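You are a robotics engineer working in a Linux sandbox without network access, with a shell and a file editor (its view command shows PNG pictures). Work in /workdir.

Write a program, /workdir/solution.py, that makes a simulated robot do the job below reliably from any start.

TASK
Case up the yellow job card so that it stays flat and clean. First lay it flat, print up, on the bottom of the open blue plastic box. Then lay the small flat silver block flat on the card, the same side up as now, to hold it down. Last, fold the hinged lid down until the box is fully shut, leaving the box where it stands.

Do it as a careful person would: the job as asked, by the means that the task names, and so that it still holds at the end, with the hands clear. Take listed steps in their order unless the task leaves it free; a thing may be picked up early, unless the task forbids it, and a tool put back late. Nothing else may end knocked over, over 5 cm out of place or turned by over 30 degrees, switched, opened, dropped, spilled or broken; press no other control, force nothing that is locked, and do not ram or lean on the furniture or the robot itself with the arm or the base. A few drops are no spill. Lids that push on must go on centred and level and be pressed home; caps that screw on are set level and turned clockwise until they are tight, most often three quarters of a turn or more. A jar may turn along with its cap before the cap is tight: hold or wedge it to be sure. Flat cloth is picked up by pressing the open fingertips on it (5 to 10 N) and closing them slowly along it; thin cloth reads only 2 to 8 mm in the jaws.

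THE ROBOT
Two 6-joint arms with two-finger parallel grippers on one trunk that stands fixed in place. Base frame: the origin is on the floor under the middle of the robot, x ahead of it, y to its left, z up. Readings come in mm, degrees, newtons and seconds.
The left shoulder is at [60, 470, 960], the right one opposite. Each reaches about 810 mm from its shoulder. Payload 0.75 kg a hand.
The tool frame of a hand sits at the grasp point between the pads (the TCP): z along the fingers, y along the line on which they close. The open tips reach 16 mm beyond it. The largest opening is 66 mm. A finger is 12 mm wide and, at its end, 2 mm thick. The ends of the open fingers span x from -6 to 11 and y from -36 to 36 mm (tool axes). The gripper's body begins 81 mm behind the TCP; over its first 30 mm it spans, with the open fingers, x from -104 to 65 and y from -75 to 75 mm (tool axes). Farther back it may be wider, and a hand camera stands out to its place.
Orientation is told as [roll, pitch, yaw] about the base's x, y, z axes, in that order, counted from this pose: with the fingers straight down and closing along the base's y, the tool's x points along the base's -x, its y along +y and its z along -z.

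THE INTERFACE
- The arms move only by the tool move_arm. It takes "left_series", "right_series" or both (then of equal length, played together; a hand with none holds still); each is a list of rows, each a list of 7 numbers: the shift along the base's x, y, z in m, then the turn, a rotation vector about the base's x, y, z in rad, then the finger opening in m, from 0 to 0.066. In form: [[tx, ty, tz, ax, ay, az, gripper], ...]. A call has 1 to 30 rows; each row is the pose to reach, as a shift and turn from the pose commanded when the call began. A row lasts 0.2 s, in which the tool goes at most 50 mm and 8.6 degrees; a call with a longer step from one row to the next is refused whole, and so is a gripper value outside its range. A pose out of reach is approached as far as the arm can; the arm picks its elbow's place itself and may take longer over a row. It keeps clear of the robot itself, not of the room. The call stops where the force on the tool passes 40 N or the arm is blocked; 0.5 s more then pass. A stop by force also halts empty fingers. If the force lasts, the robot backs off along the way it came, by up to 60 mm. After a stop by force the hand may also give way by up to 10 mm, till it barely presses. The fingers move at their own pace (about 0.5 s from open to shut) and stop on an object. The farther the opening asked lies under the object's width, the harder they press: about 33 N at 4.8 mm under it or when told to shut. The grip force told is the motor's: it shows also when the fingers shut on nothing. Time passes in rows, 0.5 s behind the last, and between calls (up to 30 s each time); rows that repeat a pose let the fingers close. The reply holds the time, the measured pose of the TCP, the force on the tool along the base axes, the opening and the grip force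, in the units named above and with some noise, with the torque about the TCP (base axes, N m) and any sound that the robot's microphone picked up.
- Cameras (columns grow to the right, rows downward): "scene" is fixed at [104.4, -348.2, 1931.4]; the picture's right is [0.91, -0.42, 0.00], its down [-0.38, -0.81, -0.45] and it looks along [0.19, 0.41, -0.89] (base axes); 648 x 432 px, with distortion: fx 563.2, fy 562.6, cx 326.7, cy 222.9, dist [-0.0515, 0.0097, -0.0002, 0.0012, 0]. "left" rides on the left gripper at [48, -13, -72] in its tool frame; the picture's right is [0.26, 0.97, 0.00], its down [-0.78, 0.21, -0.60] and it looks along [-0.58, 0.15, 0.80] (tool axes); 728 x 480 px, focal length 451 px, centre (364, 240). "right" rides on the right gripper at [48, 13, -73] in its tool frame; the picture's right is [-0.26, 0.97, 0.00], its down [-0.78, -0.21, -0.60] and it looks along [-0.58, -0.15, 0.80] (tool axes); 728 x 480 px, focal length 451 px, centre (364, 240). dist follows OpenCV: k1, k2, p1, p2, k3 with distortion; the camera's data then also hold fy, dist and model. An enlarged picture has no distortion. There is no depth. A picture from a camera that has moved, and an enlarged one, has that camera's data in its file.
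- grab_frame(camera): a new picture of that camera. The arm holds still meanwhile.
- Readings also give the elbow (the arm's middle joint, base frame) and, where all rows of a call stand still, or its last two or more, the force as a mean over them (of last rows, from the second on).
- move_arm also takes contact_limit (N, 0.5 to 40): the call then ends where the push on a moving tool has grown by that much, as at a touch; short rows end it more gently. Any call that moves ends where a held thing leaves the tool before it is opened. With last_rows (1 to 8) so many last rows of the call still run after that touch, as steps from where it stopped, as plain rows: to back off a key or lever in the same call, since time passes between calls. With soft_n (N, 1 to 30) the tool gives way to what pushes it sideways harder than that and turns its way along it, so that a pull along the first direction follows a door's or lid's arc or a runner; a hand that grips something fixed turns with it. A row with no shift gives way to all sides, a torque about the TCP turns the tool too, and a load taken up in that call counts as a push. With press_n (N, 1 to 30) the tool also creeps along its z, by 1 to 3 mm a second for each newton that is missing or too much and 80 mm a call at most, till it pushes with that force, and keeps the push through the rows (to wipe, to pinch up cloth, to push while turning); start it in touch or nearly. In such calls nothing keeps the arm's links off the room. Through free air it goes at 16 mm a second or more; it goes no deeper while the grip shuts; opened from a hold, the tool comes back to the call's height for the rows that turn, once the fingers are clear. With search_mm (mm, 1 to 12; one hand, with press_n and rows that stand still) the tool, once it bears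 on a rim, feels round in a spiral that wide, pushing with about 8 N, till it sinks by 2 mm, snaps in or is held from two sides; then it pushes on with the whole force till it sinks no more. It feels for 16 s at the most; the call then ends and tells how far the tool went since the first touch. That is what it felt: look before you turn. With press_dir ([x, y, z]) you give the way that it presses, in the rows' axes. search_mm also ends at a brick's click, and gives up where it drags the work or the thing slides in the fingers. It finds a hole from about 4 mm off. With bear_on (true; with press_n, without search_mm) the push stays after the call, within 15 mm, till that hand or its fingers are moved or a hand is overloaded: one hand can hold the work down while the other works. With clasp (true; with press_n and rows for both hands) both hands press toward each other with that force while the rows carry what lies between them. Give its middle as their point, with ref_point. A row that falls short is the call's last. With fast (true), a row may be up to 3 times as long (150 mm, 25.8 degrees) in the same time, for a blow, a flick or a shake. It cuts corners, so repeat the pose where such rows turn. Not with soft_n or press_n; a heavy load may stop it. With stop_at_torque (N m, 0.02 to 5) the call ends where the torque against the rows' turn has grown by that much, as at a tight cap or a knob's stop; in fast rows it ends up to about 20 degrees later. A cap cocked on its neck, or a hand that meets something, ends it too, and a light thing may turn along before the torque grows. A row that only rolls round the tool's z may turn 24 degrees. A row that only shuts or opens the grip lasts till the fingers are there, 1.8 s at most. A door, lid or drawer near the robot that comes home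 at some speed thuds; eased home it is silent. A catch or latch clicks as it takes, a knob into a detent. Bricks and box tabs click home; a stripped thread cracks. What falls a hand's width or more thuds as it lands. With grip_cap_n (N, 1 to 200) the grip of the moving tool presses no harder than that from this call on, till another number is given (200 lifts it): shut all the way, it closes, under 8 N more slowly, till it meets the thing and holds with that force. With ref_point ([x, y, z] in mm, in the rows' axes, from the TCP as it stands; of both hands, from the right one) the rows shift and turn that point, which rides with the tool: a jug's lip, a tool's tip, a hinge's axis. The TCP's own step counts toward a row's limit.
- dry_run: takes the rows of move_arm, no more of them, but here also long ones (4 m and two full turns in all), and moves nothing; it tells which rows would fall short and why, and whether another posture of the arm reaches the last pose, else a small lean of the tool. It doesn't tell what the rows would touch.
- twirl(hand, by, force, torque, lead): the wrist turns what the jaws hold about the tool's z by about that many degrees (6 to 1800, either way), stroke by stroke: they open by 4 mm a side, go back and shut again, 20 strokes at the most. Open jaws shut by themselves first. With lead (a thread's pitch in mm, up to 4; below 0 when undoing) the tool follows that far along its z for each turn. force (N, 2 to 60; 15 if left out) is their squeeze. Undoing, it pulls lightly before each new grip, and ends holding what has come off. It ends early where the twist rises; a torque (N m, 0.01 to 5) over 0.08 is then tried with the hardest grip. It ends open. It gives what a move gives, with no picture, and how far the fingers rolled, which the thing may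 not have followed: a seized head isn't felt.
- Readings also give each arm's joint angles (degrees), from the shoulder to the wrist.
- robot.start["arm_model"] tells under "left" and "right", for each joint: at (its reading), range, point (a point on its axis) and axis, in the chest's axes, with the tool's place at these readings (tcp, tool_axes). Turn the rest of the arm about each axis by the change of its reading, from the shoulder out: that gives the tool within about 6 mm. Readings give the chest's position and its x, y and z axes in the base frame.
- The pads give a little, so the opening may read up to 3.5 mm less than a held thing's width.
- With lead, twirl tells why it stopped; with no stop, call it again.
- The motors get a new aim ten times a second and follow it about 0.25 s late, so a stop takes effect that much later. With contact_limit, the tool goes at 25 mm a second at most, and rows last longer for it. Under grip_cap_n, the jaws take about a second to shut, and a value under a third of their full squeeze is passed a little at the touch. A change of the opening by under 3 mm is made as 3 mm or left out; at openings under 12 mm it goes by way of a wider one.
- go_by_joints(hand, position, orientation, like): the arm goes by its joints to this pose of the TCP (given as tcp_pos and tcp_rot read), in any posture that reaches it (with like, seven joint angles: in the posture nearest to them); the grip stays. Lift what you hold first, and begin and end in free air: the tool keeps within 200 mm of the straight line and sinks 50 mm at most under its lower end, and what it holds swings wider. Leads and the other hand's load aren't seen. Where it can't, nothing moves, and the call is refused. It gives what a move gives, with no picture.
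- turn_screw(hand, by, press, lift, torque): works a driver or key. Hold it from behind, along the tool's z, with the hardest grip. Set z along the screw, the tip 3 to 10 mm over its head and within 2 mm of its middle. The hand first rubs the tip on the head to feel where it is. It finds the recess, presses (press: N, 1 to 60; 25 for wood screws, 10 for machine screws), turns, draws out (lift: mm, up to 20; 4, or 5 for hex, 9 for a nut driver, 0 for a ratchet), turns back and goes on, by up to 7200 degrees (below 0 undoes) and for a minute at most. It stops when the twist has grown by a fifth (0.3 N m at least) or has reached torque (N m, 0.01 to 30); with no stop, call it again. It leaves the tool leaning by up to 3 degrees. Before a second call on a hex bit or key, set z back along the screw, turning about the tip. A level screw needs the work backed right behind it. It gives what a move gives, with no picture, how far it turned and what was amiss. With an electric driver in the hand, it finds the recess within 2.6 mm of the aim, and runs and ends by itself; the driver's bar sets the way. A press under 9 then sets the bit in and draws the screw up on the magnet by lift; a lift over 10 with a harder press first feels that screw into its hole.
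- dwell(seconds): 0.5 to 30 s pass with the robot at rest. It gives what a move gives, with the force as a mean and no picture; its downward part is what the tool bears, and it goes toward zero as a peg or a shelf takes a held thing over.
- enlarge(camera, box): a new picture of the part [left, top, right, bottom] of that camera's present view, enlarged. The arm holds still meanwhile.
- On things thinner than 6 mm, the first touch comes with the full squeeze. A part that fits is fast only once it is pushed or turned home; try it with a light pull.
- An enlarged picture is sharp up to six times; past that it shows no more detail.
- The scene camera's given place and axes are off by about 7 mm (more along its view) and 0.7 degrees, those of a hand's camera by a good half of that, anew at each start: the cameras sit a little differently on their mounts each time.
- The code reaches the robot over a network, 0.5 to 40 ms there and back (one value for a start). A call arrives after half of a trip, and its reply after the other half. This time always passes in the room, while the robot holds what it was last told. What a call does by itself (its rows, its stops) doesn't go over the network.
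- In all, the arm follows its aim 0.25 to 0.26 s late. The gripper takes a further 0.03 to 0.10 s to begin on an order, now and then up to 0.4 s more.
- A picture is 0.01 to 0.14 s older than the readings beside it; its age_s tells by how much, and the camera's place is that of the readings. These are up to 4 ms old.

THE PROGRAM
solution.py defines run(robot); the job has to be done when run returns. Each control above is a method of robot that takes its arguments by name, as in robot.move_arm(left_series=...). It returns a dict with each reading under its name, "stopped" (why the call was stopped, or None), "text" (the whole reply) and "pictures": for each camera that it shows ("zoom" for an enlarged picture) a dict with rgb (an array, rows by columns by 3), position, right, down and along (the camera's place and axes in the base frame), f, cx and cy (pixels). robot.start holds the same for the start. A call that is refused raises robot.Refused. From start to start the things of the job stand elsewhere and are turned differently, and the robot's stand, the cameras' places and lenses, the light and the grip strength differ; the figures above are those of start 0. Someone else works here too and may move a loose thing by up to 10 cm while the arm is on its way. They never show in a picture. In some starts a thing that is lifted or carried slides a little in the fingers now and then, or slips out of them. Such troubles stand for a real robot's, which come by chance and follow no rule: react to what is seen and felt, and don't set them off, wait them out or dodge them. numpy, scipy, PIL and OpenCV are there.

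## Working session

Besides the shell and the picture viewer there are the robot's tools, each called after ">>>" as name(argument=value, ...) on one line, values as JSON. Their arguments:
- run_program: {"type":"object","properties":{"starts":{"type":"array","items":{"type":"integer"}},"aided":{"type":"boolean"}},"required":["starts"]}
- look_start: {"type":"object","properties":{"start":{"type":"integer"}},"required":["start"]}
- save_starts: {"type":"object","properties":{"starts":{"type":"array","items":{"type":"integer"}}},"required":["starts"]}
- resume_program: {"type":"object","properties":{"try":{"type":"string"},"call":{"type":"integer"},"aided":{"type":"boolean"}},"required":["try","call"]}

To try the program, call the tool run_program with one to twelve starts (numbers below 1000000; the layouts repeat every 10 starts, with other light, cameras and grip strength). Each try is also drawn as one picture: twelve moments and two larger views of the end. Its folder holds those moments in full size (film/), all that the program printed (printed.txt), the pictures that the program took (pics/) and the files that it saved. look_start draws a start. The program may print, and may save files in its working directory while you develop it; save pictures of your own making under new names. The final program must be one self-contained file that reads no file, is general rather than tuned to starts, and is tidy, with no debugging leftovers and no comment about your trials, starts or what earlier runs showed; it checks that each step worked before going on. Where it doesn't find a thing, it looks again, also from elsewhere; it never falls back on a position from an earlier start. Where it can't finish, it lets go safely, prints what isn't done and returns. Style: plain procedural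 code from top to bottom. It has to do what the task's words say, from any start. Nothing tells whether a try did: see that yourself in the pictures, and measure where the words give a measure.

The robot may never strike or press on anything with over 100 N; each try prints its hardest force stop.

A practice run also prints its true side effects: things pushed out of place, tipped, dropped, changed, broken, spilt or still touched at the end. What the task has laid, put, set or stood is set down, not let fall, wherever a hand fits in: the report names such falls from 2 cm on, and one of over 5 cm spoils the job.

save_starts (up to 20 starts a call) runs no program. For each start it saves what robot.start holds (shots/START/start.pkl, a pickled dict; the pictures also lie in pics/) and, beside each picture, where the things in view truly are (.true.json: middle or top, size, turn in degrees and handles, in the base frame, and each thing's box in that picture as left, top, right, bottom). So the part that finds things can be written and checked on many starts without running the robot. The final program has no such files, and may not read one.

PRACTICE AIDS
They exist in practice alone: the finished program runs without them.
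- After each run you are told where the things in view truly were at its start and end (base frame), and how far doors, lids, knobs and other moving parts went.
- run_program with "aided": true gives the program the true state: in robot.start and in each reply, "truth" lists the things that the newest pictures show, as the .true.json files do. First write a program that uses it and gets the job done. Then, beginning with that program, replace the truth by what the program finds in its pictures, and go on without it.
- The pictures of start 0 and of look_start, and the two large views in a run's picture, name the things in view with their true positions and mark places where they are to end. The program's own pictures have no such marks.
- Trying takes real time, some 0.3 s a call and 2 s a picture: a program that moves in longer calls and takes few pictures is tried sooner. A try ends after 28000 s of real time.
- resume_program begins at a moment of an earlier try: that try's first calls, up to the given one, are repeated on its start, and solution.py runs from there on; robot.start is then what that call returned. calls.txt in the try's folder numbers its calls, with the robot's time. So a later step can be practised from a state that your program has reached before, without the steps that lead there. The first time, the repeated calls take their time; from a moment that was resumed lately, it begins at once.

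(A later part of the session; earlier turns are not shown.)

```bash
cd /workdir && cat -n main.py
```

```text
     1	"""Case up the job card: card into the box, block onto the card, lid shut.
     2	
     3	Lengths are in mm and angles in degrees.  A pose is (position, axes), the axes being the columns
     4	of a rotation matrix.  Things are found by laying their known shapes on colour outlines.
     5	"""
     6	import cv2
     7	import numpy as np
     8	from scipy.optimize import least_squares
     9	from scipy.spatial.transform import Rotation
    10	
    11	DOWN = np.diag([-1.0, 1.0, -1.0])
    12	SIDE = {"left": 1, "right": -1}
    13	HAND_LENGTH, REACH = 200.0, 585.0
    14	OPEN = 66.0
    15	FINGER = np.array([[x, y, 16] for x in (-1.4, 8.1) for y in (0, 1.4)]
    16	                  + [[x, y, -30] for x in (-16.8, 16.8) for y in (3.8, 23.1)])
    17	TIP = np.array([3.3, 0.0, 16.0])
    18	
    19	CARD = np.array([76.0, 127.0, 2.0])
    20	BLOCK = np.array([25.0, 35.0, 9.0])
    21	# The box's own frame lies under its middle, with x toward the hinge.
    22	TRAY_RINGS = ((60, 96, 20, 0), (63, 98.5, 24, 6), (69.2, 104.8, 24.4, 43))
    23	LID_RINGS = ((69.2, 104.8, 24.4, 45), (65.5, 101, 24, 69), (61, 96.5, 20, 71.5))
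    24	HINGE = np.array([71.0, 0.0, 45.0])
    25	FLOOR, RIM, LID_TOP, WIDE_OPEN = 4.0, 43.0, 71.5, 105.0
    26	
    27	now = {}
    28	bench = {}
    29	sounds = []
    30	opening = {"left": OPEN, "right": OPEN}
    31	mount = {"left": (np.zeros(3), 0.0), "right": (np.zeros(3), 0.0)}
    32	
    33	
    34	def check(condition, trouble):
    35	    if not condition:
    36	        raise RuntimeError(trouble)
    37	
    38	
    39	# Geometry
    40	
    41	def turn(x=0.0, y=0.0, z=0.0):
    42	    return Rotation.from_euler("xyz", [x, y, z], degrees=True).as_matrix()
    43	
    44	
    45	def spin(vector):
    46	    return Rotation.from_rotvec(vector).as_matrix()
    47	
    48	
    49	def between(start, end):
    50	    return Rotation.from_matrix(end @ start.T).as_rotvec()
    51	
    52	
    53	def aligned(axes, direction, target):
    54	    """The axes after the shortest turn that brings direction onto target."""
    55	    return Rotation.align_vectors([target], [direction])[0].as_matrix() @ axes
    56	
    57	
    58	def wrap(angle, period=180):
    59	    return (angle + period / 2) % period - period / 2
    60	
    61	
    62	def tilt(axes):
    63	    return np.degrees(np.arccos(min(axes[2, 2], 1.0)))
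    64	
    65	
    66	def cuboid(size):
    67	    return np.array([[x, y, z] for x in (-0.5, 0.5) for y in (-0.5, 0.5) for z in (0, 1)]) * size
    68	
    69	
    70	def rounded(rings):
    71	    """The corners of stacked rounded rectangles, each given as (half x, half y, radius, z)."""
    72	    return np.array([[sx * (a - r + r * np.cos(t)), sy * (b - r + r * np.sin(t)), z] for a, b, r, z in rings
    73	                     for t in np.linspace(0, np.pi / 2, 5) for sx in (1, -1) for sy in (1, -1)])
    74	
    75	
    76	def swung(points, angle):
    77	    return (points - HINGE) @ turn(y=angle).T + HINGE
    78	
    79	
    80	# Moving
    81	
    82	def tcp(hand):
    83	    return np.array(now[hand + "_tcp_pos"], float), turn(*now[hand + "_tcp_rot"]) @ DOWN
    84	
    85	
    86	def shoulder(hand):
    87	    return np.add(now["chest position"], now["arm_model"][hand]["point"][1])
    88	
    89	
    90	def follow(robot, hand, path, step=35.0, swing=7.0, **options):
    91	    """Go through the poses in straight lines, each kept within the arm's reach."""
    92	    poses = [tcp(hand)]
    93	    for end, end_axes in path:
    94	        wrist = end - HAND_LENGTH * end_axes[:, 2] - shoulder(hand)
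    95	        end = end - wrist * max(0.0, 1 - REACH / np.linalg.norm(wrist))
    96	        start, axes = poses[-1]
    97	        twist = between(axes, end_axes)
    98	        count = int(max(np.linalg.norm(end - start) / step, np.degrees(np.linalg.norm(twist)) / swing)) + 1
    99	        poses += [(start + (end - start) * k / count, spin(twist * k / count) @ axes) for k in range(1, count + 1)]
   100	    for first in range(0, len(poses) - 1, 30):
   101	        start, axes = poses[first]
   102	        rows = [[*(p - start) / 1000, *between(axes, r), opening[hand] / 1000] for p, r in poses[first + 1:first + 31]]
   103	        now.update(robot.move_arm(**{hand + "_series": np.array(rows).tolist()}, **options))
   104	        sounds.extend(line for line in now["text"].splitlines() if line.startswith("heard"))
   105	        check(not now["stopped"], now["stopped"])
   106	        if "short by" in now["text"]:
   107	            break
   108	    return poses[-1]
   109	
   110	
   111	def move(robot, hand, *path, within=6.0, step=35.0):
   112	    """Follow the poses, then make up for what the soft joints leave of the way."""
   113	    end, axes = follow(robot, hand, path, step)
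   114	    for _ in range(3):
   115	        p, r = tcp(hand)
   116	        if max(np.linalg.norm(end - p), 100 * np.linalg.norm(between(r, axes))) < within:
   117	            break
   118	        follow(robot, hand, [(end, axes)], step)
   119	
   120	
   121	def shift(robot, hand, by, **options):
   122	    p, r = tcp(hand)
   123	    move(robot, hand, (p + by, r), **options)
   124	
   125	
   126	def grip(robot, hand, width):
   127	    opening[hand] = width
   128	    follow(robot, hand, [tcp(hand)] * 4)
   129	    return now[hand + "_grip_width"]
   130	
   131	
   132	def holding(hand):
   133	    return opening[hand] == 0 and now[hand + "_grip_width"] > 0.6
   134	
   135	
   136	def press(robot, hand, force, rows=5):
   137	    """Sink and bear down with this force; gives how far the tool sank."""
   138	    p, r = tcp(hand)
   139	    follow(robot, hand, [(p, r)] * rows, press_n=force, press_dir=[0, 0, -1])
   140	    return p[2] - tcp(hand)[0][2]
   141	
   142	
   143	def touch_down(robot, hand, force):
   144	    for rows in (6, 6, 15, 30, 30, 30, 30):
   145	        if press(robot, hand, force, rows) < 1.5:
   146	            return
   147	    check(False, "the hand found nothing to rest on")
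   148	
   149	
   150	def park(robot, hand):
   151	    """Rise clear of the things and wait beside them."""
   152	    home = shoulder(hand) + [240, -60 * SIDE[hand], 190]
   153	    shift(robot, hand, [0, 0, max(0.0, home[2] - 30 - tcp(hand)[0][2])], within=30)
   154	    opening[hand] = OPEN
   155	    move(robot, hand, (home, DOWN), within=30)
   156	
   157	
   158	def viewpoint(hand, target, heading, slope, distance, roll=0.0):
   159	    """The tool pose from which the hand's camera sees the target between the fingers."""
   160	    ray = np.array([-0.54, 0.14 * SIDE[hand], 0.83])
   161	    sight = turn(y=slope, z=heading)[:, 0]
   162	    axes = turn(y=slope - 57, z=heading) @ DOWN
   163	    axes = spin(sight * np.radians(roll)) @ aligned(axes, axes @ ray, sight)
   164	    return target - distance * sight - axes @ [48, -13 * SIDE[hand], -72], axes
   165	
   166	
   167	# Pictures
   168	
   169	def pixels(view, points):
   170	    local = (points - view["at"]) @ view["axes"].T
   171	    return local[..., :2] / np.maximum(local[..., 2:], 5.0) * view["f"] + view["centre"]
   172	
   173	
   174	def on_plane(view, points, height):
   175	    rays = np.c_[(points - view["centre"]) / view["f"], np.ones(len(points))] @ view["axes"]
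   176	    return view["at"] + rays * ((height - view["at"][2]) / np.minimum(rays[:, 2], -0.05))[:, None]
   177	
   178	
   179	def sample(image, points):
   180	    """The image's values at these pixels (rows by columns by 2), 0 beyond its border."""
   181	    return cv2.remap(image.astype(np.float32), points.astype(np.float32), None, cv2.INTER_LINEAR)
   182	
   183	
   184	def grown(mask, by):
   185	    return cv2.dilate(mask.astype(np.uint8), np.ones((2 * by + 1, 2 * by + 1), np.uint8)) > 0
   186	
   187	
   188	def shrunk(mask, by):
   189	    return ~grown(~mask, by)
   190	
   191	
   192	def silhouette(view, solids):
   193	    mask = np.zeros(view["rgb"].shape[:2], np.uint8)
   194	    for solid in solids:
   195	        cv2.fillConvexPoly(mask, cv2.convexHull(np.clip(pixels(view, solid), -9000, 9000).round().astype(np.int32)), 1)
   196	    return mask > 0
   197	
   198	
   199	def calibrate(view):
   200	    """The camera's offset on its mount that lays the finger model on the dark fingers, and its score."""
   201	    light = np.log(view["rgb"].max(2) + 10)
   202	    spots, normals = [], []
   203	    for solid in view["fingers"]:
   204	        flat = pixels(view, solid)
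   205	        hull = cv2.convexHull(flat.astype(np.float32), returnPoints=False).ravel()
   206	        for a, b in zip(hull, np.roll(hull, -1)):
   207	            (du, dv), (near, far) = flat[b] - flat[a], sorted((a, b))
   208	            if near < 4 and np.hypot(du, dv) > 12:
   209	                shares = np.linspace(0.1, 0.9, 10) if far < 4 else np.linspace(0.02, 0.55, 16)
   210	                spots += [solid[near] + share * (solid[far] - solid[near]) for share in shares]
   211	                normals += [np.array([dv, -du]) / np.hypot(du, dv)] * len(shares)
   212	    best = np.zeros(3)
   213	    for pitch, count, reach in ((1.25, 12, 5.0), (0.4, 5, 2.5), (0.12, 5, 1.5)):
   214	        offsets = best + pitch * np.mgrid[(slice(-count, count + 1),) * 3].reshape(3, -1).T
   215	        flat = pixels(view, np.array(spots) - (offsets @ view["tool"].T)[:, None])
   216	        contrast = sample(light, flat + reach * np.array(normals)) - sample(light, flat - reach * np.array(normals))
   217	        score = np.tanh(contrast / 0.5).mean(1)
   218	        best = offsets[score.argmax()]
   219	    return best, score.max()
   220	
   221	
   222	def make_view(picture):
   223	    """A picture without distortion, with its camera and its colour masks."""
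   224	    rgb, f, cx, cy = (picture[key] for key in ("rgb", "f", "cx", "cy"))
   225	    if "dist" in picture:
   226	        lens, ideal = (np.array([[f, 0, cx], [0, fy, cy], [0, 0, 1]]) for fy in (picture["fy"], f))
   227	        rgb = cv2.undistort(rgb, lens, np.array(picture["dist"]), None, ideal)
   228	    rgb = cv2.GaussianBlur(rgb.astype(np.float32), (0, 0), 1.0)
   229	    red, green, blue = np.log(np.moveaxis(rgb, 2, 0) + 6)
   230	    yellowish = (2 * green - red - blue > 0.42) & (green - blue > 0.45) & (rgb[..., 1] > 50)
   231	    brown = (red - blue > 0.2) & (red - green > 0.08) & (rgb[..., 0] > 40) & ~yellowish
   232	    warmth = red - blue - (np.median((red - blue)[brown]) if brown.mean() > 0.02 else 0.6)
   233	    redness = red - green - (np.median((red - green)[brown]) if brown.mean() > 0.02 else 0.25)
   234	    gold = rgb[..., 1] - rgb[..., 2]
   235	    middle = (cv2.dilate(gold, np.ones((7, 7))) + cv2.erode(gold, np.ones((7, 7)))) / 2
   236	    position = np.array(picture["position"], float)
   237	    return {"rgb": rgb, "f": f, "centre": np.array([cx, cy]), "at": position, "pivot": position, "gold": gold,
   238	            "axes": np.array([picture[key] for key in ("right", "down", "along")], float), "warmth": warmth,
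   239	            "free": np.ones(gold.shape, bool), "blue": (warmth < -0.8) & (blue - green > 0.15),
   240	            "wood": (redness > -0.1) & (warmth > -0.3) & (rgb[..., 0] > 30) & ~yellowish,
   241	            "yellow": shrunk(grown(shrunk(yellowish, 2) | (grown(shrunk(yellowish, 1), 2) & (gold > middle)), 6), 6)}
   242	
   243	
   244	def look(robot, camera):
   245	    now.update(robot.grab_frame(camera=camera))
   246	    view = make_view(now["pictures"][camera])
   247	    if camera in SIDE:
   248	        p, r = tcp(camera)
   249	        fingers = [(FINGER + [0, now[camera + "_grip_width"] / 2, 0]) * [1, side, 1] @ r.T + p for side in (1, -1)]
   250	        view.update(pivot=p, tool=r, fingers=fingers)
   251	        if mount[camera][1] < 0.75 and opening[camera] == OPEN:
   252	            mount[camera] = max(mount[camera], calibrate(view), key=lambda result: result[1])
   253	        view["at"] = view["at"] + r @ mount[camera][0]
   254	        view["free"] = ~grown(silhouette(view, [np.vstack([f, 1.5 * f[4:] - 0.5 * f[:4]]) for f in fingers]), 7)
   255	    return view
   256	
   257	
   258	def seen_from(view, thing):
   259	    """The same view in the thing's own frame."""
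   260	    return {**view, "at": (view["at"] - thing["origin"]) @ thing["axes"], "axes": view["axes"] @ thing["axes"]}
   261	
   262	
   263	# Finding things
   264	
   265	def outline(mask, usable):
   266	    mask = cv2.morphologyEx(mask.astype(np.uint8), cv2.MORPH_OPEN, np.ones((3, 3), np.uint8))
   267	    contours = cv2.findContours(mask, cv2.RETR_EXTERNAL, cv2.CHAIN_APPROX_NONE)[0]
   268	    points = np.vstack([c[:, 0] for c in contours if len(c) > 24] + [np.zeros((0, 2), int)])
   269	    inner = (points > 3).all(1) & (points < np.array(mask.shape[::-1]) - 4).all(1)
   270	    return points[inner & usable[points[:, 1], points[:, 0]]].astype(float)
   271	
   272	
   273	def outside(view, solids, points):
   274	    """How many pixels each point lies outside the silhouette of the convex solids."""
   275	    result = np.full(len(points), np.inf)
   276	    for solid in solids:
   277	        flat = pixels(view, solid)
   278	        hull = flat[cv2.convexHull(flat.astype(np.float32), returnPoints=False).ravel()]
   279	        edge = np.roll(hull, -1, 0) - hull
   280	        normal = edge[:, ::-1] * [1, -1] / (np.linalg.norm(edge, axis=1)[:, None] + 1e-9)
   281	        result = np.minimum(result, (points @ normal.T - (hull * normal).sum(1)).max(1))
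   282	    return result
   283	
   284	
   285	def fit(view, mask, points, solids, place, yaw, lean=(0.0, 0.0), give=(20.0, 3.0, 3.0)):
   286	    """Lay the solids on the outline points, starting from this place and yaw.
   287	
   288	    The hand truly leans some degrees from its reading, so the view may turn about its pivot.
   289	    "place" and "yaw" hold with that lean undone, "origin" and "axes" in the view as given.
   290	    "match" tells how well the outline is met, how well the mask fills it and how much is in sight.
   291	    """
   292	    def posed(x):
   293	        return [view["pivot"] + (s @ turn(z=x[3]).T + x[:3] - view["pivot"]) @ turn(x[4], x[5]) for s in solids]
   294	
   295	    def misfit(x, scale):
   296	        gap = (outside(view, posed(x), some) + 0.5) / scale
   297	        return np.r_[np.sign(gap) * np.sqrt(np.log1p(gap ** 2)), 3 * (x - start)[[2, 4, 5]] / give]
   298	
   299	    x = start = np.r_[place, yaw, lean]
   300	    size = np.ptp(pixels(view, np.vstack(posed(x))), axis=0).max()
   301	    points = points[np.abs(outside(view, posed(x), points)) < 0.3 * size]
   302	    if len(points) < 25:
   303	        return {"match": 0.0}
   304	    some = points[::1 + len(points) // 300]
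   305	    for scale in (size / 10, size / 40 + 1, 1.2):
   306	        x = least_squares(misfit, x, args=(scale,), max_nfev=30).x
   307	    shape = silhouette(view, posed(x))
   308	    whole = cv2.arcLength(cv2.convexHull(pixels(view, np.vstack(posed(x))).astype(np.float32)), True)
< truncated lines 310-496 >
...bot, card):
   496	    """Pinch the overhanging end by its faces, with the hand level, and lift it."""
   497	    level = turn(x=90) @ DOWN
   498	    move(robot, "right", (card["place"] + [-15, -70, 130], turn(x=45) @ DOWN), (card["place"] + [-15, -115, 60], level))
   499	    seen = see_card(look(robot, "right"), card)
   500	    check(seen and np.linalg.norm(seen["place"] - card["place"]) < 25, "the card is no longer at the edge")
   501	    frame = turn(z=wrap(seen["yaw"]))
   502	    axes = seen["level"] @ frame @ turn(z=-12) @ level
   503	    hold = seen["place"] + frame @ [-12, 7 - CARD[1] / 2, 2]
   504	    move(robot, "right", (hold - 42 * axes[:, 2], axes), within=3)
   505	    move(robot, "right", (hold, axes), within=2, step=15)
   506	    width = grip(robot, "right", 0)
   507	    if not 0.6 < width < 4:
   508	        grip(robot, "right", OPEN)
   509	        shift(robot, "right", -50 * axes[:, 2])
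   510	        check(False, "the fingers missed the card")
   511	    shift(robot, "right", [0, 0, 25], step=15, within=10)
   512	    return seen["level"] @ frame
   513	
   514	
   515	def fingertip_on(view, card, axes):
   516	    """Where the upper fingertip lies on the held card: the notch that it makes in the yellow."""
   517	    spots = np.array([[u, v, CARD[2]] for u in range(-34, 19) for v in range(-58, -24)]) @ card["axes"].T + card["origin"]
   518	    dark, light = (sample(view["gold"], pixels(view, spots[:, None] + np.array(steps) @ axes.T[[0, 2]])).mean(1) for steps in (
   519	        [(0, -1.5), (-3, -1.5), (3, -1.5), (-4, -5), (4, -5)], [(0, 1.5), (-4, 1.5), (4, 1.5), (-7.5, -2), (7.5, -2), (-9, -5), (9, -5)]))
   520	    return spots[(light - dark).argmax()]
   521	
   522	
   523	def see_held_card(robot, box, height, pitch):
   524	    """The box, and in its frame the held card and the right tool's true pose."""
   525	    view, box = observe(robot, box)
   526	    card = see_card_in(view, box, height, pitch)
   527	    check(card and holding("right"), "the card is not seen in the fingers")
   528	    axes = turn(z=-box["yaw"]) @ tcp("right")[1]
   529	    axes = aligned(axes, axes[:, 1], card["axes"][:, 2])
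   530	    return box, card, (fingertip_on(seen_from(view, box), card, axes) - axes @ (TIP + [0, 1, 0]), axes)
   531	
   532	
   533	def lay_card(robot, box, frame):
   534	    """Set the far edge on the box's floor, then let the near edge down on the lower finger."""
   535	    pitch, far, half = 30.0, 73.0, CARD[1] / 2
   536	    sloped = turn(x=-pitch)
   537	    level, axes = frame @ turn(z=-np.degrees(np.arctan2(frame[1, 0], frame[0, 0]))), frame.T @ tcp("right")[1]
   538	    for y, z in ((-125, RIM + 32), (far - 10, RIM + 22)):
   539	        frame = turn(z=box["yaw"])
   540	        move(robot, "right", (box["place"] + frame @ ([-4, y, z] + sloped @ [-12, 7 - 2 * half, 0]), level @ frame @ sloped @ axes), step=25)
   541	        _, box = observe(robot, box)
   542	
   543	    def reading(p, r):
   544	        """What the arm has to read for the tool to have this pose in the box's frame."""
   545	        frame = turn(z=box["yaw"])
   546	        return read[0] + frame @ (p - true[0]), frame @ r @ true[1].T @ frame.T @ read[1]
   547	
   548	    height = RIM + 22
   549	    for _ in range(6):
   550	        box, card, true = see_held_card(robot, box, height + half * sloped[1, 2], pitch)
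   551	        read = tcp("right")
   552	        axes = card["axes"] * [np.sign(card["axes"][1, 1]), np.sign(card["axes"][1, 1]), 1]
   553	        edge = card["origin"] + half * axes[:, 1]
   554	        ready = edge[2] < FLOOR + 24 and np.abs(edge[:2] - [-2, far]).max() < 5
   555	        near = np.abs(edge[:2] - [-2, far]).max() < 15
   556	        height = FLOOR + (3 if ready else 15 if near else RIM + 10)
   557	        change = sloped @ axes.T
   558	        pose = [-2, far, height] + change @ (true[0] - edge), change @ true[1]
   559	        move(robot, "right", reading(*pose), within=2.5, step=10)
   560	        if ready:
   561	            break
   562	    check(ready, "the card does not come into place over the box's floor")
   563	
   564	    steep = turn(y=-18) @ turn(x=17) @ turn(z=-8) @ DOWN
   565	    across = (pose[0] - 6 * pose[1][:, 2])[0]
   566	    grip(robot, "right", 14)
   567	    for share, slope, depth, width in ((0.4, 21, 20, 30), (0.7, 15, 18, 50), (1, 10, 13, 66), (1.1, 7, 7, 66), (1.15, 5, 1, 66)):
   568	        axes = spin(between(pose[1], steep) * share) @ pose[1]
   569	        rest = [across, far, FLOOR] + turn(x=-slope) @ [0, -CARD[1], 0]
   570	        opening["right"] = width
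   571	        move(robot, "right", reading(rest - axes @ (TIP - [0, width / 2 + 0.08 * depth, depth]), axes), within=3, step=8)
   572	        if share >= 1:
   573	            card = see_card_in(*observe(robot, box), FLOOR + 8, 0)
   574	            if card and tilt(card["axes"]) < 5.5:
   575	                break
   576	    shift(robot, "right", [0, 0, 30], step=15, within=10)
   577	    shift(robot, "right", -80 * tcp("right")[1][:, 2], within=20)
   578	
   579	
   580	def card_in_box(view, box):
   581	    """The card, in the box's frame, if it lies flat on the floor."""
   582	    card = see_card_in(view, box, FLOOR, 0)
   583	    if card and tilt(card["axes"]) < 6 and card["origin"][2] < FLOOR + 9 and (np.abs(card["origin"][:2]) < [25, 38]).all():
   584	        return card
   585	    return None
   586	
   587	
   588	def put_card(robot):
   589	    view, box = oversee(robot, find_box(robot))
   590	    if card_in_box(view, box):
   591	        return
   592	    park(robot, "left")
   593	    card = slide_to_edge(robot, search(robot, "card", see_card))
   594	    _, box = oversee(robot, box)
   595	    lay_card(robot, box, take_card(robot, card))
   596	    park(robot, "right")
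   597	    check(card_in_box(*observe(robot, box)), "the card does not lie flat on the box's floor")
   598	
   599	
   600	# The block
   601	
   602	def take_block(robot, block):
   603	    """Grip the block by two sides with the hand pitched, which lets it reach into the box."""
   604	    heights = [120, 40, 0]
   605	    for _ in range(10):
   606	        heading = wrap(block["yaw"] + 15, 90) - 15
   607	        width = BLOCK[0] if abs(wrap(block["yaw"] - heading)) > 45 else BLOCK[1]
   608	        axes = turn(y=-22, z=heading) @ DOWN
   609	        height = heights.pop(0)
   610	        opening["left"] = OPEN if height > 100 else width + 24
   611	        hold = block["place"] + [0, 0, 4 - BLOCK[2]] - axes @ TIP
   612	        move(robot, "left", (hold + turn(z=heading) @ [-0.35 * height, 0, height], axes), within=1.8 + height / 15, step=12 + height / 5)
   613	        expected, block = block["place"], see_block(look(robot, "left"))
   614	        check(block, "the left camera lost sight of the block")
   615	        if np.linalg.norm((block["place"] - expected)[:2]) > 5 + height / 4:
   616	            shift(robot, "left", [0, 0, max(0, 40 - height)], within=10)
   617	            heights = [120, 40, 0] if height > 100 else [40, 0]
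   618	        if not heights:
   619	            break
   620	    check(not heights, "the block does not lie still")
   621	    if abs(grip(robot, "left", 0) - width + 1) > 3:
   622	        grip(robot, "left", OPEN)
   623	        check(False, "the fingers missed the block")
   624	    p, r = tcp("left")
   625	    shift(robot, "left", [0, 0, 25], step=15, within=10)
   626	    return (block["place"] - [0, 0, BLOCK[2]] - p) @ r, turn(z=-heading) @ r
   627	
   628	
   629	def lay_block(robot, box, card, base, axes):
   630	    """Set the block on the card's middle; base is the middle of its underside in tool axes."""
   631	    reach = box["place"] - shoulder("left")
   632	    axes = turn(z=np.clip(np.degrees(np.arctan2(reach[1], reach[0])), -55, -35) + box["yaw"]) @ axes
   633	    back = -axes[:, 2] * [1, 1, 0] / np.linalg.norm(axes[:2, 2])
   634	    frame = turn(z=box["yaw"])
   635	    card = {"place": box["place"] + frame @ card["origin"], "yaw": box["yaw"] + card["yaw"]}
   636	    high = card["place"][2] + RIM + 25
   637	    p, r = tcp("left")
   638	    move(robot, "left", (np.r_[p[:2], high + 15], r), within=10)
   639	    for _ in range(3):
   640	        expected = card["place"]
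   641	        move(robot, "left", (np.r_[(expected + 45 * back)[:2], high] - axes @ base, axes), step=25)
   642	        card = see_card(look(robot, "left"), card)
   643	        check(card and holding("left"), "the card is not seen under the held block")
   644	        if np.linalg.norm((card["place"] - expected)[:2]) < 20:
   645	            break
   646	    spot = card["place"] - axes @ base
   647	    move(robot, "left", (np.r_[spot[:2], tcp("left")[0][2]], axes), (spot + [0, 0, 14], axes), within=3, step=15)
   648	    touch_down(robot, "left", 3)
   649	    grip(robot, "left", now["left_grip_width"] + 16)
   650	    shift(robot, "left", [0, 0, 30], step=15, within=10)
   651	    shift(robot, "left", 90 * -axes[:, 2], within=20)
   652	    opening["left"] = OPEN
   653	
   654	
   655	def block_on_card(view, box):
   656	    """Whether something of the block's size lies wholly on the card."""
   657	    card = card_in_box(view, box)
   658	    check(card, "the card does not lie flat on the box's floor")
   659	    on_card = seen_from(seen_from(view, box), card)
   660	    cover = silhouette(on_card, [cuboid(CARD - [3, 3, 0])]) & ~view["yellow"] & view["free"]
   661	    cover = grown(shrunk(cover, 6), 6)
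   662	    return bool(patches(on_card, cover, BLOCK[2], 650, 1800))
   663	
   664	
   665	def put_block(robot):
   666	    view, box = oversee(robot, find_box(robot))
   667	    if block_on_card(view, box):
   668	        return
   669	    card = card_in_box(view, box)
   670	    park(robot, "left")
   671	    lay_block(robot, box, card, *take_block(robot, search(robot, "block", see_block)))
   672	    check(block_on_card(*oversee(robot, box)), "the block does not lie on the card")
   673	
   674	
   675	# The lid
   676	
   677	def astride(box, angle, depth):
   678	    """The open right hand astride the lid's right side, the lower finger this deep under its wall."""
   679	    pitch, play = np.interp(angle, [15, WIDE_OPEN], [40, -15]), np.interp(angle, [55, WIDE_OPEN], [0, 20])
   680	    frame = turn(z=box["yaw"])
   681	    axes = frame @ turn(y=angle) @ turn(x=90 - pitch, z=-20) @ DOWN
   682	    wall = swung(HINGE + [-100, -LID_RINGS[0][1], -play], angle)
   683	    return box["place"] + frame @ wall - axes @ (TIP - [0, OPEN / 2, depth]), box["level"] @ axes
   684	
   685	
   686	def lower_lid(robot, box):
   687	    """Tip the lid over with one finger, ease it down on the other and draw that out."""
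   688	    for _ in range(3):
   689	        expected = box["place"]
   690	        move(robot, "right", viewpoint("right", expected + turn(z=box["yaw"]) @ [45, 0, 60], box["yaw"] + 75, 45, 330, 165), within=10)
   691	        box = see_box(look(robot, "right"), box, (box["angle"],))
   692	        check(box, "the right camera lost sight of the box")
   693	        if np.linalg.norm(box["place"] - expected) < 35:
   694	            break
   695	    move(robot, "right", astride(box, box["angle"], -40), within=4)
   696	    move(robot, "right", astride(box, box["angle"], 16), within=3, step=15)
   697	    for angles in np.array_split(np.linspace(box["angle"], 15, 19)[1:], 5):
   698	        move(robot, "right", *[astride(box, angle, 16) for angle in angles], within=3)
   699	    p, r = tcp("right")
   700	    follow(robot, "right", [(p + turn(z=box["yaw"]) @ [0, -45, 4], r)], 48)
   701	    shift(robot, "right", [0, -20, 70], within=15)
   702	    return box
   703	
   704	
   705	def press_lid(robot, box):
   706	    """Press over the catch, harder and harder, until it clicks."""
   707	    reach = box["place"] - shoulder("right")
   708	    axes = turn(y=-30, z=np.degrees(np.arctan2(reach[1], reach[0]))) @ DOWN
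   709	    spot = box["place"] + turn(z=box["yaw"]) @ [-44, 0, LID_TOP + 6] - axes @ TIP
   710	    move(robot, "right", (spot + [0, 0, 50], axes))
   711	    grip(robot, "right", 0)
   712	    move(robot, "right", (spot + [0, 0, 10], axes), within=3, step=15)
   713	    touch_down(robot, "right", 4)
   714	    for force in (8, 12, 16, 20, 25, 30):
   715	        clicked = any("click" in sound for sound in sounds)
   716	        press(robot, "right", force)
   717	        if clicked:
   718	            break
   719	    shift(robot, "right", [0, 0, 70], within=20)
   720	
   721	
   722	def shut_lid(robot):
   723	    box = find_box(robot)
   724	    move(robot, "left", viewpoint("left", box["place"] + [20, 0, 50], -60, 50, 400, -100), within=20)
   725	    _, seen = observe(robot, box, (WIDE_OPEN, 90, 75, 0))
   726	    box = seen
   727	    if seen["angle"] > 0:
   728	        sounds.clear()
   729	        box = lower_lid(robot, seen)
   730	        before, (_, seen) = seen["place"], observe(robot, seen, (WIDE_OPEN, 75, 15, 0))
   731	        check(seen["angle"] == 0, "the lid did not come down")
   732	        box["place"] = box["place"] + (seen["place"] - before) * [1, 1, 0]
   733	    press_lid(robot, box)
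   734	    park(robot, "right")
   735	    check(any("click" in sound for sound in sounds), "the catch did not click")
   736	    check(observe(robot, seen, (WIDE_OPEN, 15, 0))[1]["angle"] == 0, "the lid stands open")
   737	    park(robot, "left")
   738	
   739	
   740	def withdraw(robot):
   741	    """Set down what a hand still holds, and take both hands away."""
   742	    for hand in SIDE:
   743	        try:
   744	            if holding(hand):
   745	                touch_down(robot, hand, 5)
   746	                grip(robot, hand, now[hand + "_grip_width"] + 20)
   747	                shift(robot, hand, -40 * tcp(hand)[1][:, 2], within=15)
   748	            park(robot, hand)
   749	        except (RuntimeError, robot.Refused) as trouble:
   750	            print(f"The {hand} hand could not withdraw: {trouble}")
   751	
   752	
   753	def run(robot):
   754	    now.update(robot.start)
   755	    bench.update(height=shoulder("left")[2] - 50, doubt=200.0)
   756	    steps = [("lay the card in the box", put_card), ("lay the block on the card", put_block), ("shut the lid", shut_lid)]
   757	    withdraw(robot)
   758	    for done, (name, step) in enumerate(steps):
   759	        for _ in range(4):
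   760	            try:
   761	                step(robot)
   762	                break
   763	            except (RuntimeError, robot.Refused) as trouble:
   764	                print(f"Trying to {name}: {trouble}")
   765	                withdraw(robot)
   766	        else:
   767	            print("Not done:", "; ".join(name for name, _ in steps[done:]))
   768	            return
   769	    print("Done: the card lies under the block in the shut box.")
```

```bash
cd /workdir && cat dbg.py && cat tmp/p.sh && cat tmp/rv.py && cat tmp/t2.py && cat tmp/ed.py
```

```text
# ---- debug wrapper
np.set_printoptions(precision=1,suppress=True,linewidth=250)
import inspect
def _who(): return '>'.join(f.function for f in inspect.stack()[2:7][::-1] if f.function not in('run','move','shift','<module>','_w','_f','<lambda>') and 'solution' in f.filename)
def _wrap(name):
    g=globals()[name]
    def _w(*a,**k):
        t=g(*a,**k)
        if isinstance(t,dict):
            if name=='see_card_in': print(f"   {name} origin {t['origin']} rpy {Rotation.from_matrix(t['axes']).as_euler('xyz',degrees=True)} m {t['match']:.2f}")
            else: print(f"   {name} {t['place']} yaw {t['yaw']:.1f} lean {np.degrees(Rotation.from_matrix(t['level']).as_rotvec())[:2]} m {t['match']:.2f} {t.get('angle','')}")
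        elif name=='see_held_card': print('   tool in box',t[2][0],'tip on card',(t[2][0]+t[2][1]@TIP-t[1]['origin'])@t[1]['axes'],'tool yaw on card %.1f'%np.degrees(np.arctan2(*(t[1]['axes'].T@t[2][1][:,2])[:2])))
        else: print('  ',name,t)
        return t
    globals()[name]=_w
for _n in ('see_box','see_card','see_card_in','see_block','see_edge','see_held_card','block_on_card'): _wrap(_n)
_look=look
def look(robot,camera):
    print(f"LOOK {camera} t={now['time']} [{_who()}]")
    m=mount.get(camera); v=_look(robot,camera)
    if m is not mount.get(camera): print('   calibrate',(mount[camera][0],np.float32(mount[camera][1])))
    T=[f"{x['name'][-5:]} {x['centre']} {x.get('yaw',x.get('now'))} t{x.get('tilt','')}" for x in now.get('truth',[]) if x['name'] in('lunch box lid','lunch box','gauge block','job card') and 'centre' in x]
    if T: print('   TRUE',' | '.join(T))
    return v
_follow=follow
def follow(robot,hand,path,*a,**k):
    try:
        r=_follow(robot,hand,path,*a,**k); return r
    finally:
        p,R=tcp(hand)
        open('fr.txt','a').write(repr([hand,_who(),list(map(float,now[hand+'_joint angles'])),list(map(float,now[hand+'_wrist_force'])),list(map(float,now[hand+'_torque']))])+'\n')
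        ex=[l[:160] for l in now['text'].split('\n') if not l.startswith(('left_','right_','chest','time','stops so far','left joints','right joints'))]
        print(f" {hand[0]} t={now['time']} [{_who()}] {p} err {p-path[-1][0]} {np.degrees(np.linalg.norm(between(R,path[-1][1]))):.1f} F {np.linalg.norm(now[hand+'_wrist_force']):.0f} w {now[hand+'_grip_width']} {k.get('press_n','')}",*ex)
#!/bin/bash
# p.sh run from to : compact log
sed -e 's/put_card>\|put_block>\|shut_lid>//; s/\.0\b//g; s/  */ /g; s/ | x lid \[[^]]*\]/ | lid/; s/ t0//g; s/np.float\(32\|64\)//g; s/array//g' /workdir/runs/$1/printed.txt | sed -n "${2:-1},${3:-9999}p" | cut -c1-${4:-170}
"""replay views of a run: views(run) -> list of (file, camera, header, truth line); get(file, mount)"""
import sys,glob,json,re; sys.path.insert(0,'/workdir')
import main
from main import *
np.set_printoptions(precision=1,suppress=True,linewidth=220)
def looks(run):
    L=open(f'/workdir/runs/{run}/printed.txt').read().split('\n'); out=[]; w={'l':65.9,'r':65.9}; mt={'left':(np.zeros(3),0),'right':(np.zeros(3),0)}
    F=[f for f in sorted(glob.glob(f'/workdir/runs/{run}/pics/*.png')) if not f.split('/')[-1].startswith('000')]
    n=sum(l.startswith('LOOK') for l in L); F=F[-n:] if len(F)>n else F
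    for i,l in enumerate(L):
        m=re.match(r' ([lr]) t=.* w ([\d.]+)',l)
        if m: w[m[1]]=float(m[2])
        if l.startswith('LOOK') and len(out)<len(F):
            cam=l.split()[1]; rest=[]
            for k in L[i+1:]:
                if not k.startswith('   '): break
                rest.append(k)
                m=re.match(r'   calibrate \(array\(\[(.*)\]\), np.float32\((.*)\)\)',k)
                if m and float(m[2])>mt[cam][1]: mt[cam]=(np.array([float(x) for x in m[1].split(',')]),float(m[2]))
            out.append(dict(file=F[len(out)],cam=cam,head=l,rest=rest,w=w.get(cam[0]),mount=mt.get(cam,(0,))[0]))
    return out
class Fake:
    def __init__(s,r): s.r=r
    def grab_frame(s,camera): return s.r
def get(o):
    j=json.load(open(o['file'][:-3]+'json')); cam=o['cam']
    rgb=cv2.imread(o['file'])[:,:,::-1].copy()
    if cam=='scene' or True:
        pass
    p=dict(rgb=rgb,position=j['position'],right=j['right'],down=j['down'],along=j['along'],f=j['f'],cx=j['cx'],cy=j['cy'])
    for k in('dist','fy'):
        if k in j: p[k]=j[k]
    r={'pictures':{cam:p}}
    if cam!='scene':
        s=SIDE[cam]; A=np.array([[.2588*s,.9659,0],[-.7763,.208*s,-.595],[-.5747,.154*s,.8037]])
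        R=Rotation.from_matrix(np.array([p['right'],p['down'],p['along']]).T@A).as_matrix()
        r[cam+'_tcp_pos']=np.array(p['position'])-R@[48,-13*s,-72.5]; r[cam+'_tcp_rot']=Rotation.from_matrix(R@DOWN).as_euler('xyz',degrees=True); r[cam+'_grip_width']=o['w']
        main.mount[cam]=(o['mount'],1.0)
    return look(Fake(r),cam)
def draw(v,mask,solids=(),pts=None):
    im=np.clip(v['rgb'],0,255).astype(np.uint8)[:,:,::-1].copy()
    im[~v['free']]//=2
    for c in cv2.findContours(mask.astype(np.uint8),cv2.RETR_LIST,cv2.CHAIN_APPROX_NONE)[0]: cv2.polylines(im,[c],True,(0,0,255),1)
    if pts is not None:
        for u,w in pts.astype(int): im[w,u]=(255,255,255)
    for s in solids: cv2.polylines(im,[cv2.convexHull(pixels(v,s).round().astype(np.int32))],True,(0,255,0),1)
    return im
def solid(t,s): return s@t['axes'].T+t['origin']
def grid(T,n,out='/workdir/tmp/a.png',s=1):
    T=[cv2.resize(t,(int(728*s),int(480*s)),interpolation=cv2.INTER_AREA) for t in T]
    while len(T)%n: T.append(T[0]*0)
    cv2.imwrite(out,np.vstack([np.hstack(T[k:k+n]) for k in range(0,len(T),n)]))
from rv import *
bench.update(height=900,doubt=25); L=looks('015_start5'); T=[]
for o in L:
    if any(t in o['head'] for t in ('t=85.6','t=25.8','t=60.5','t=50.5')):
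        v=get(o); T.append(draw(v,v['yellow'],[],outline(v['yellow'],v['free'])))
grid(T[:4],2,s=.8)
s=open('/workdir/main.py').read()
def rep(a,b,n=1):
    global s
    assert s.count(a)==n,(a,s.count(a))
    s=s.replace(a,b)
def save(): open('/workdir/main.py','w').write(s)
```

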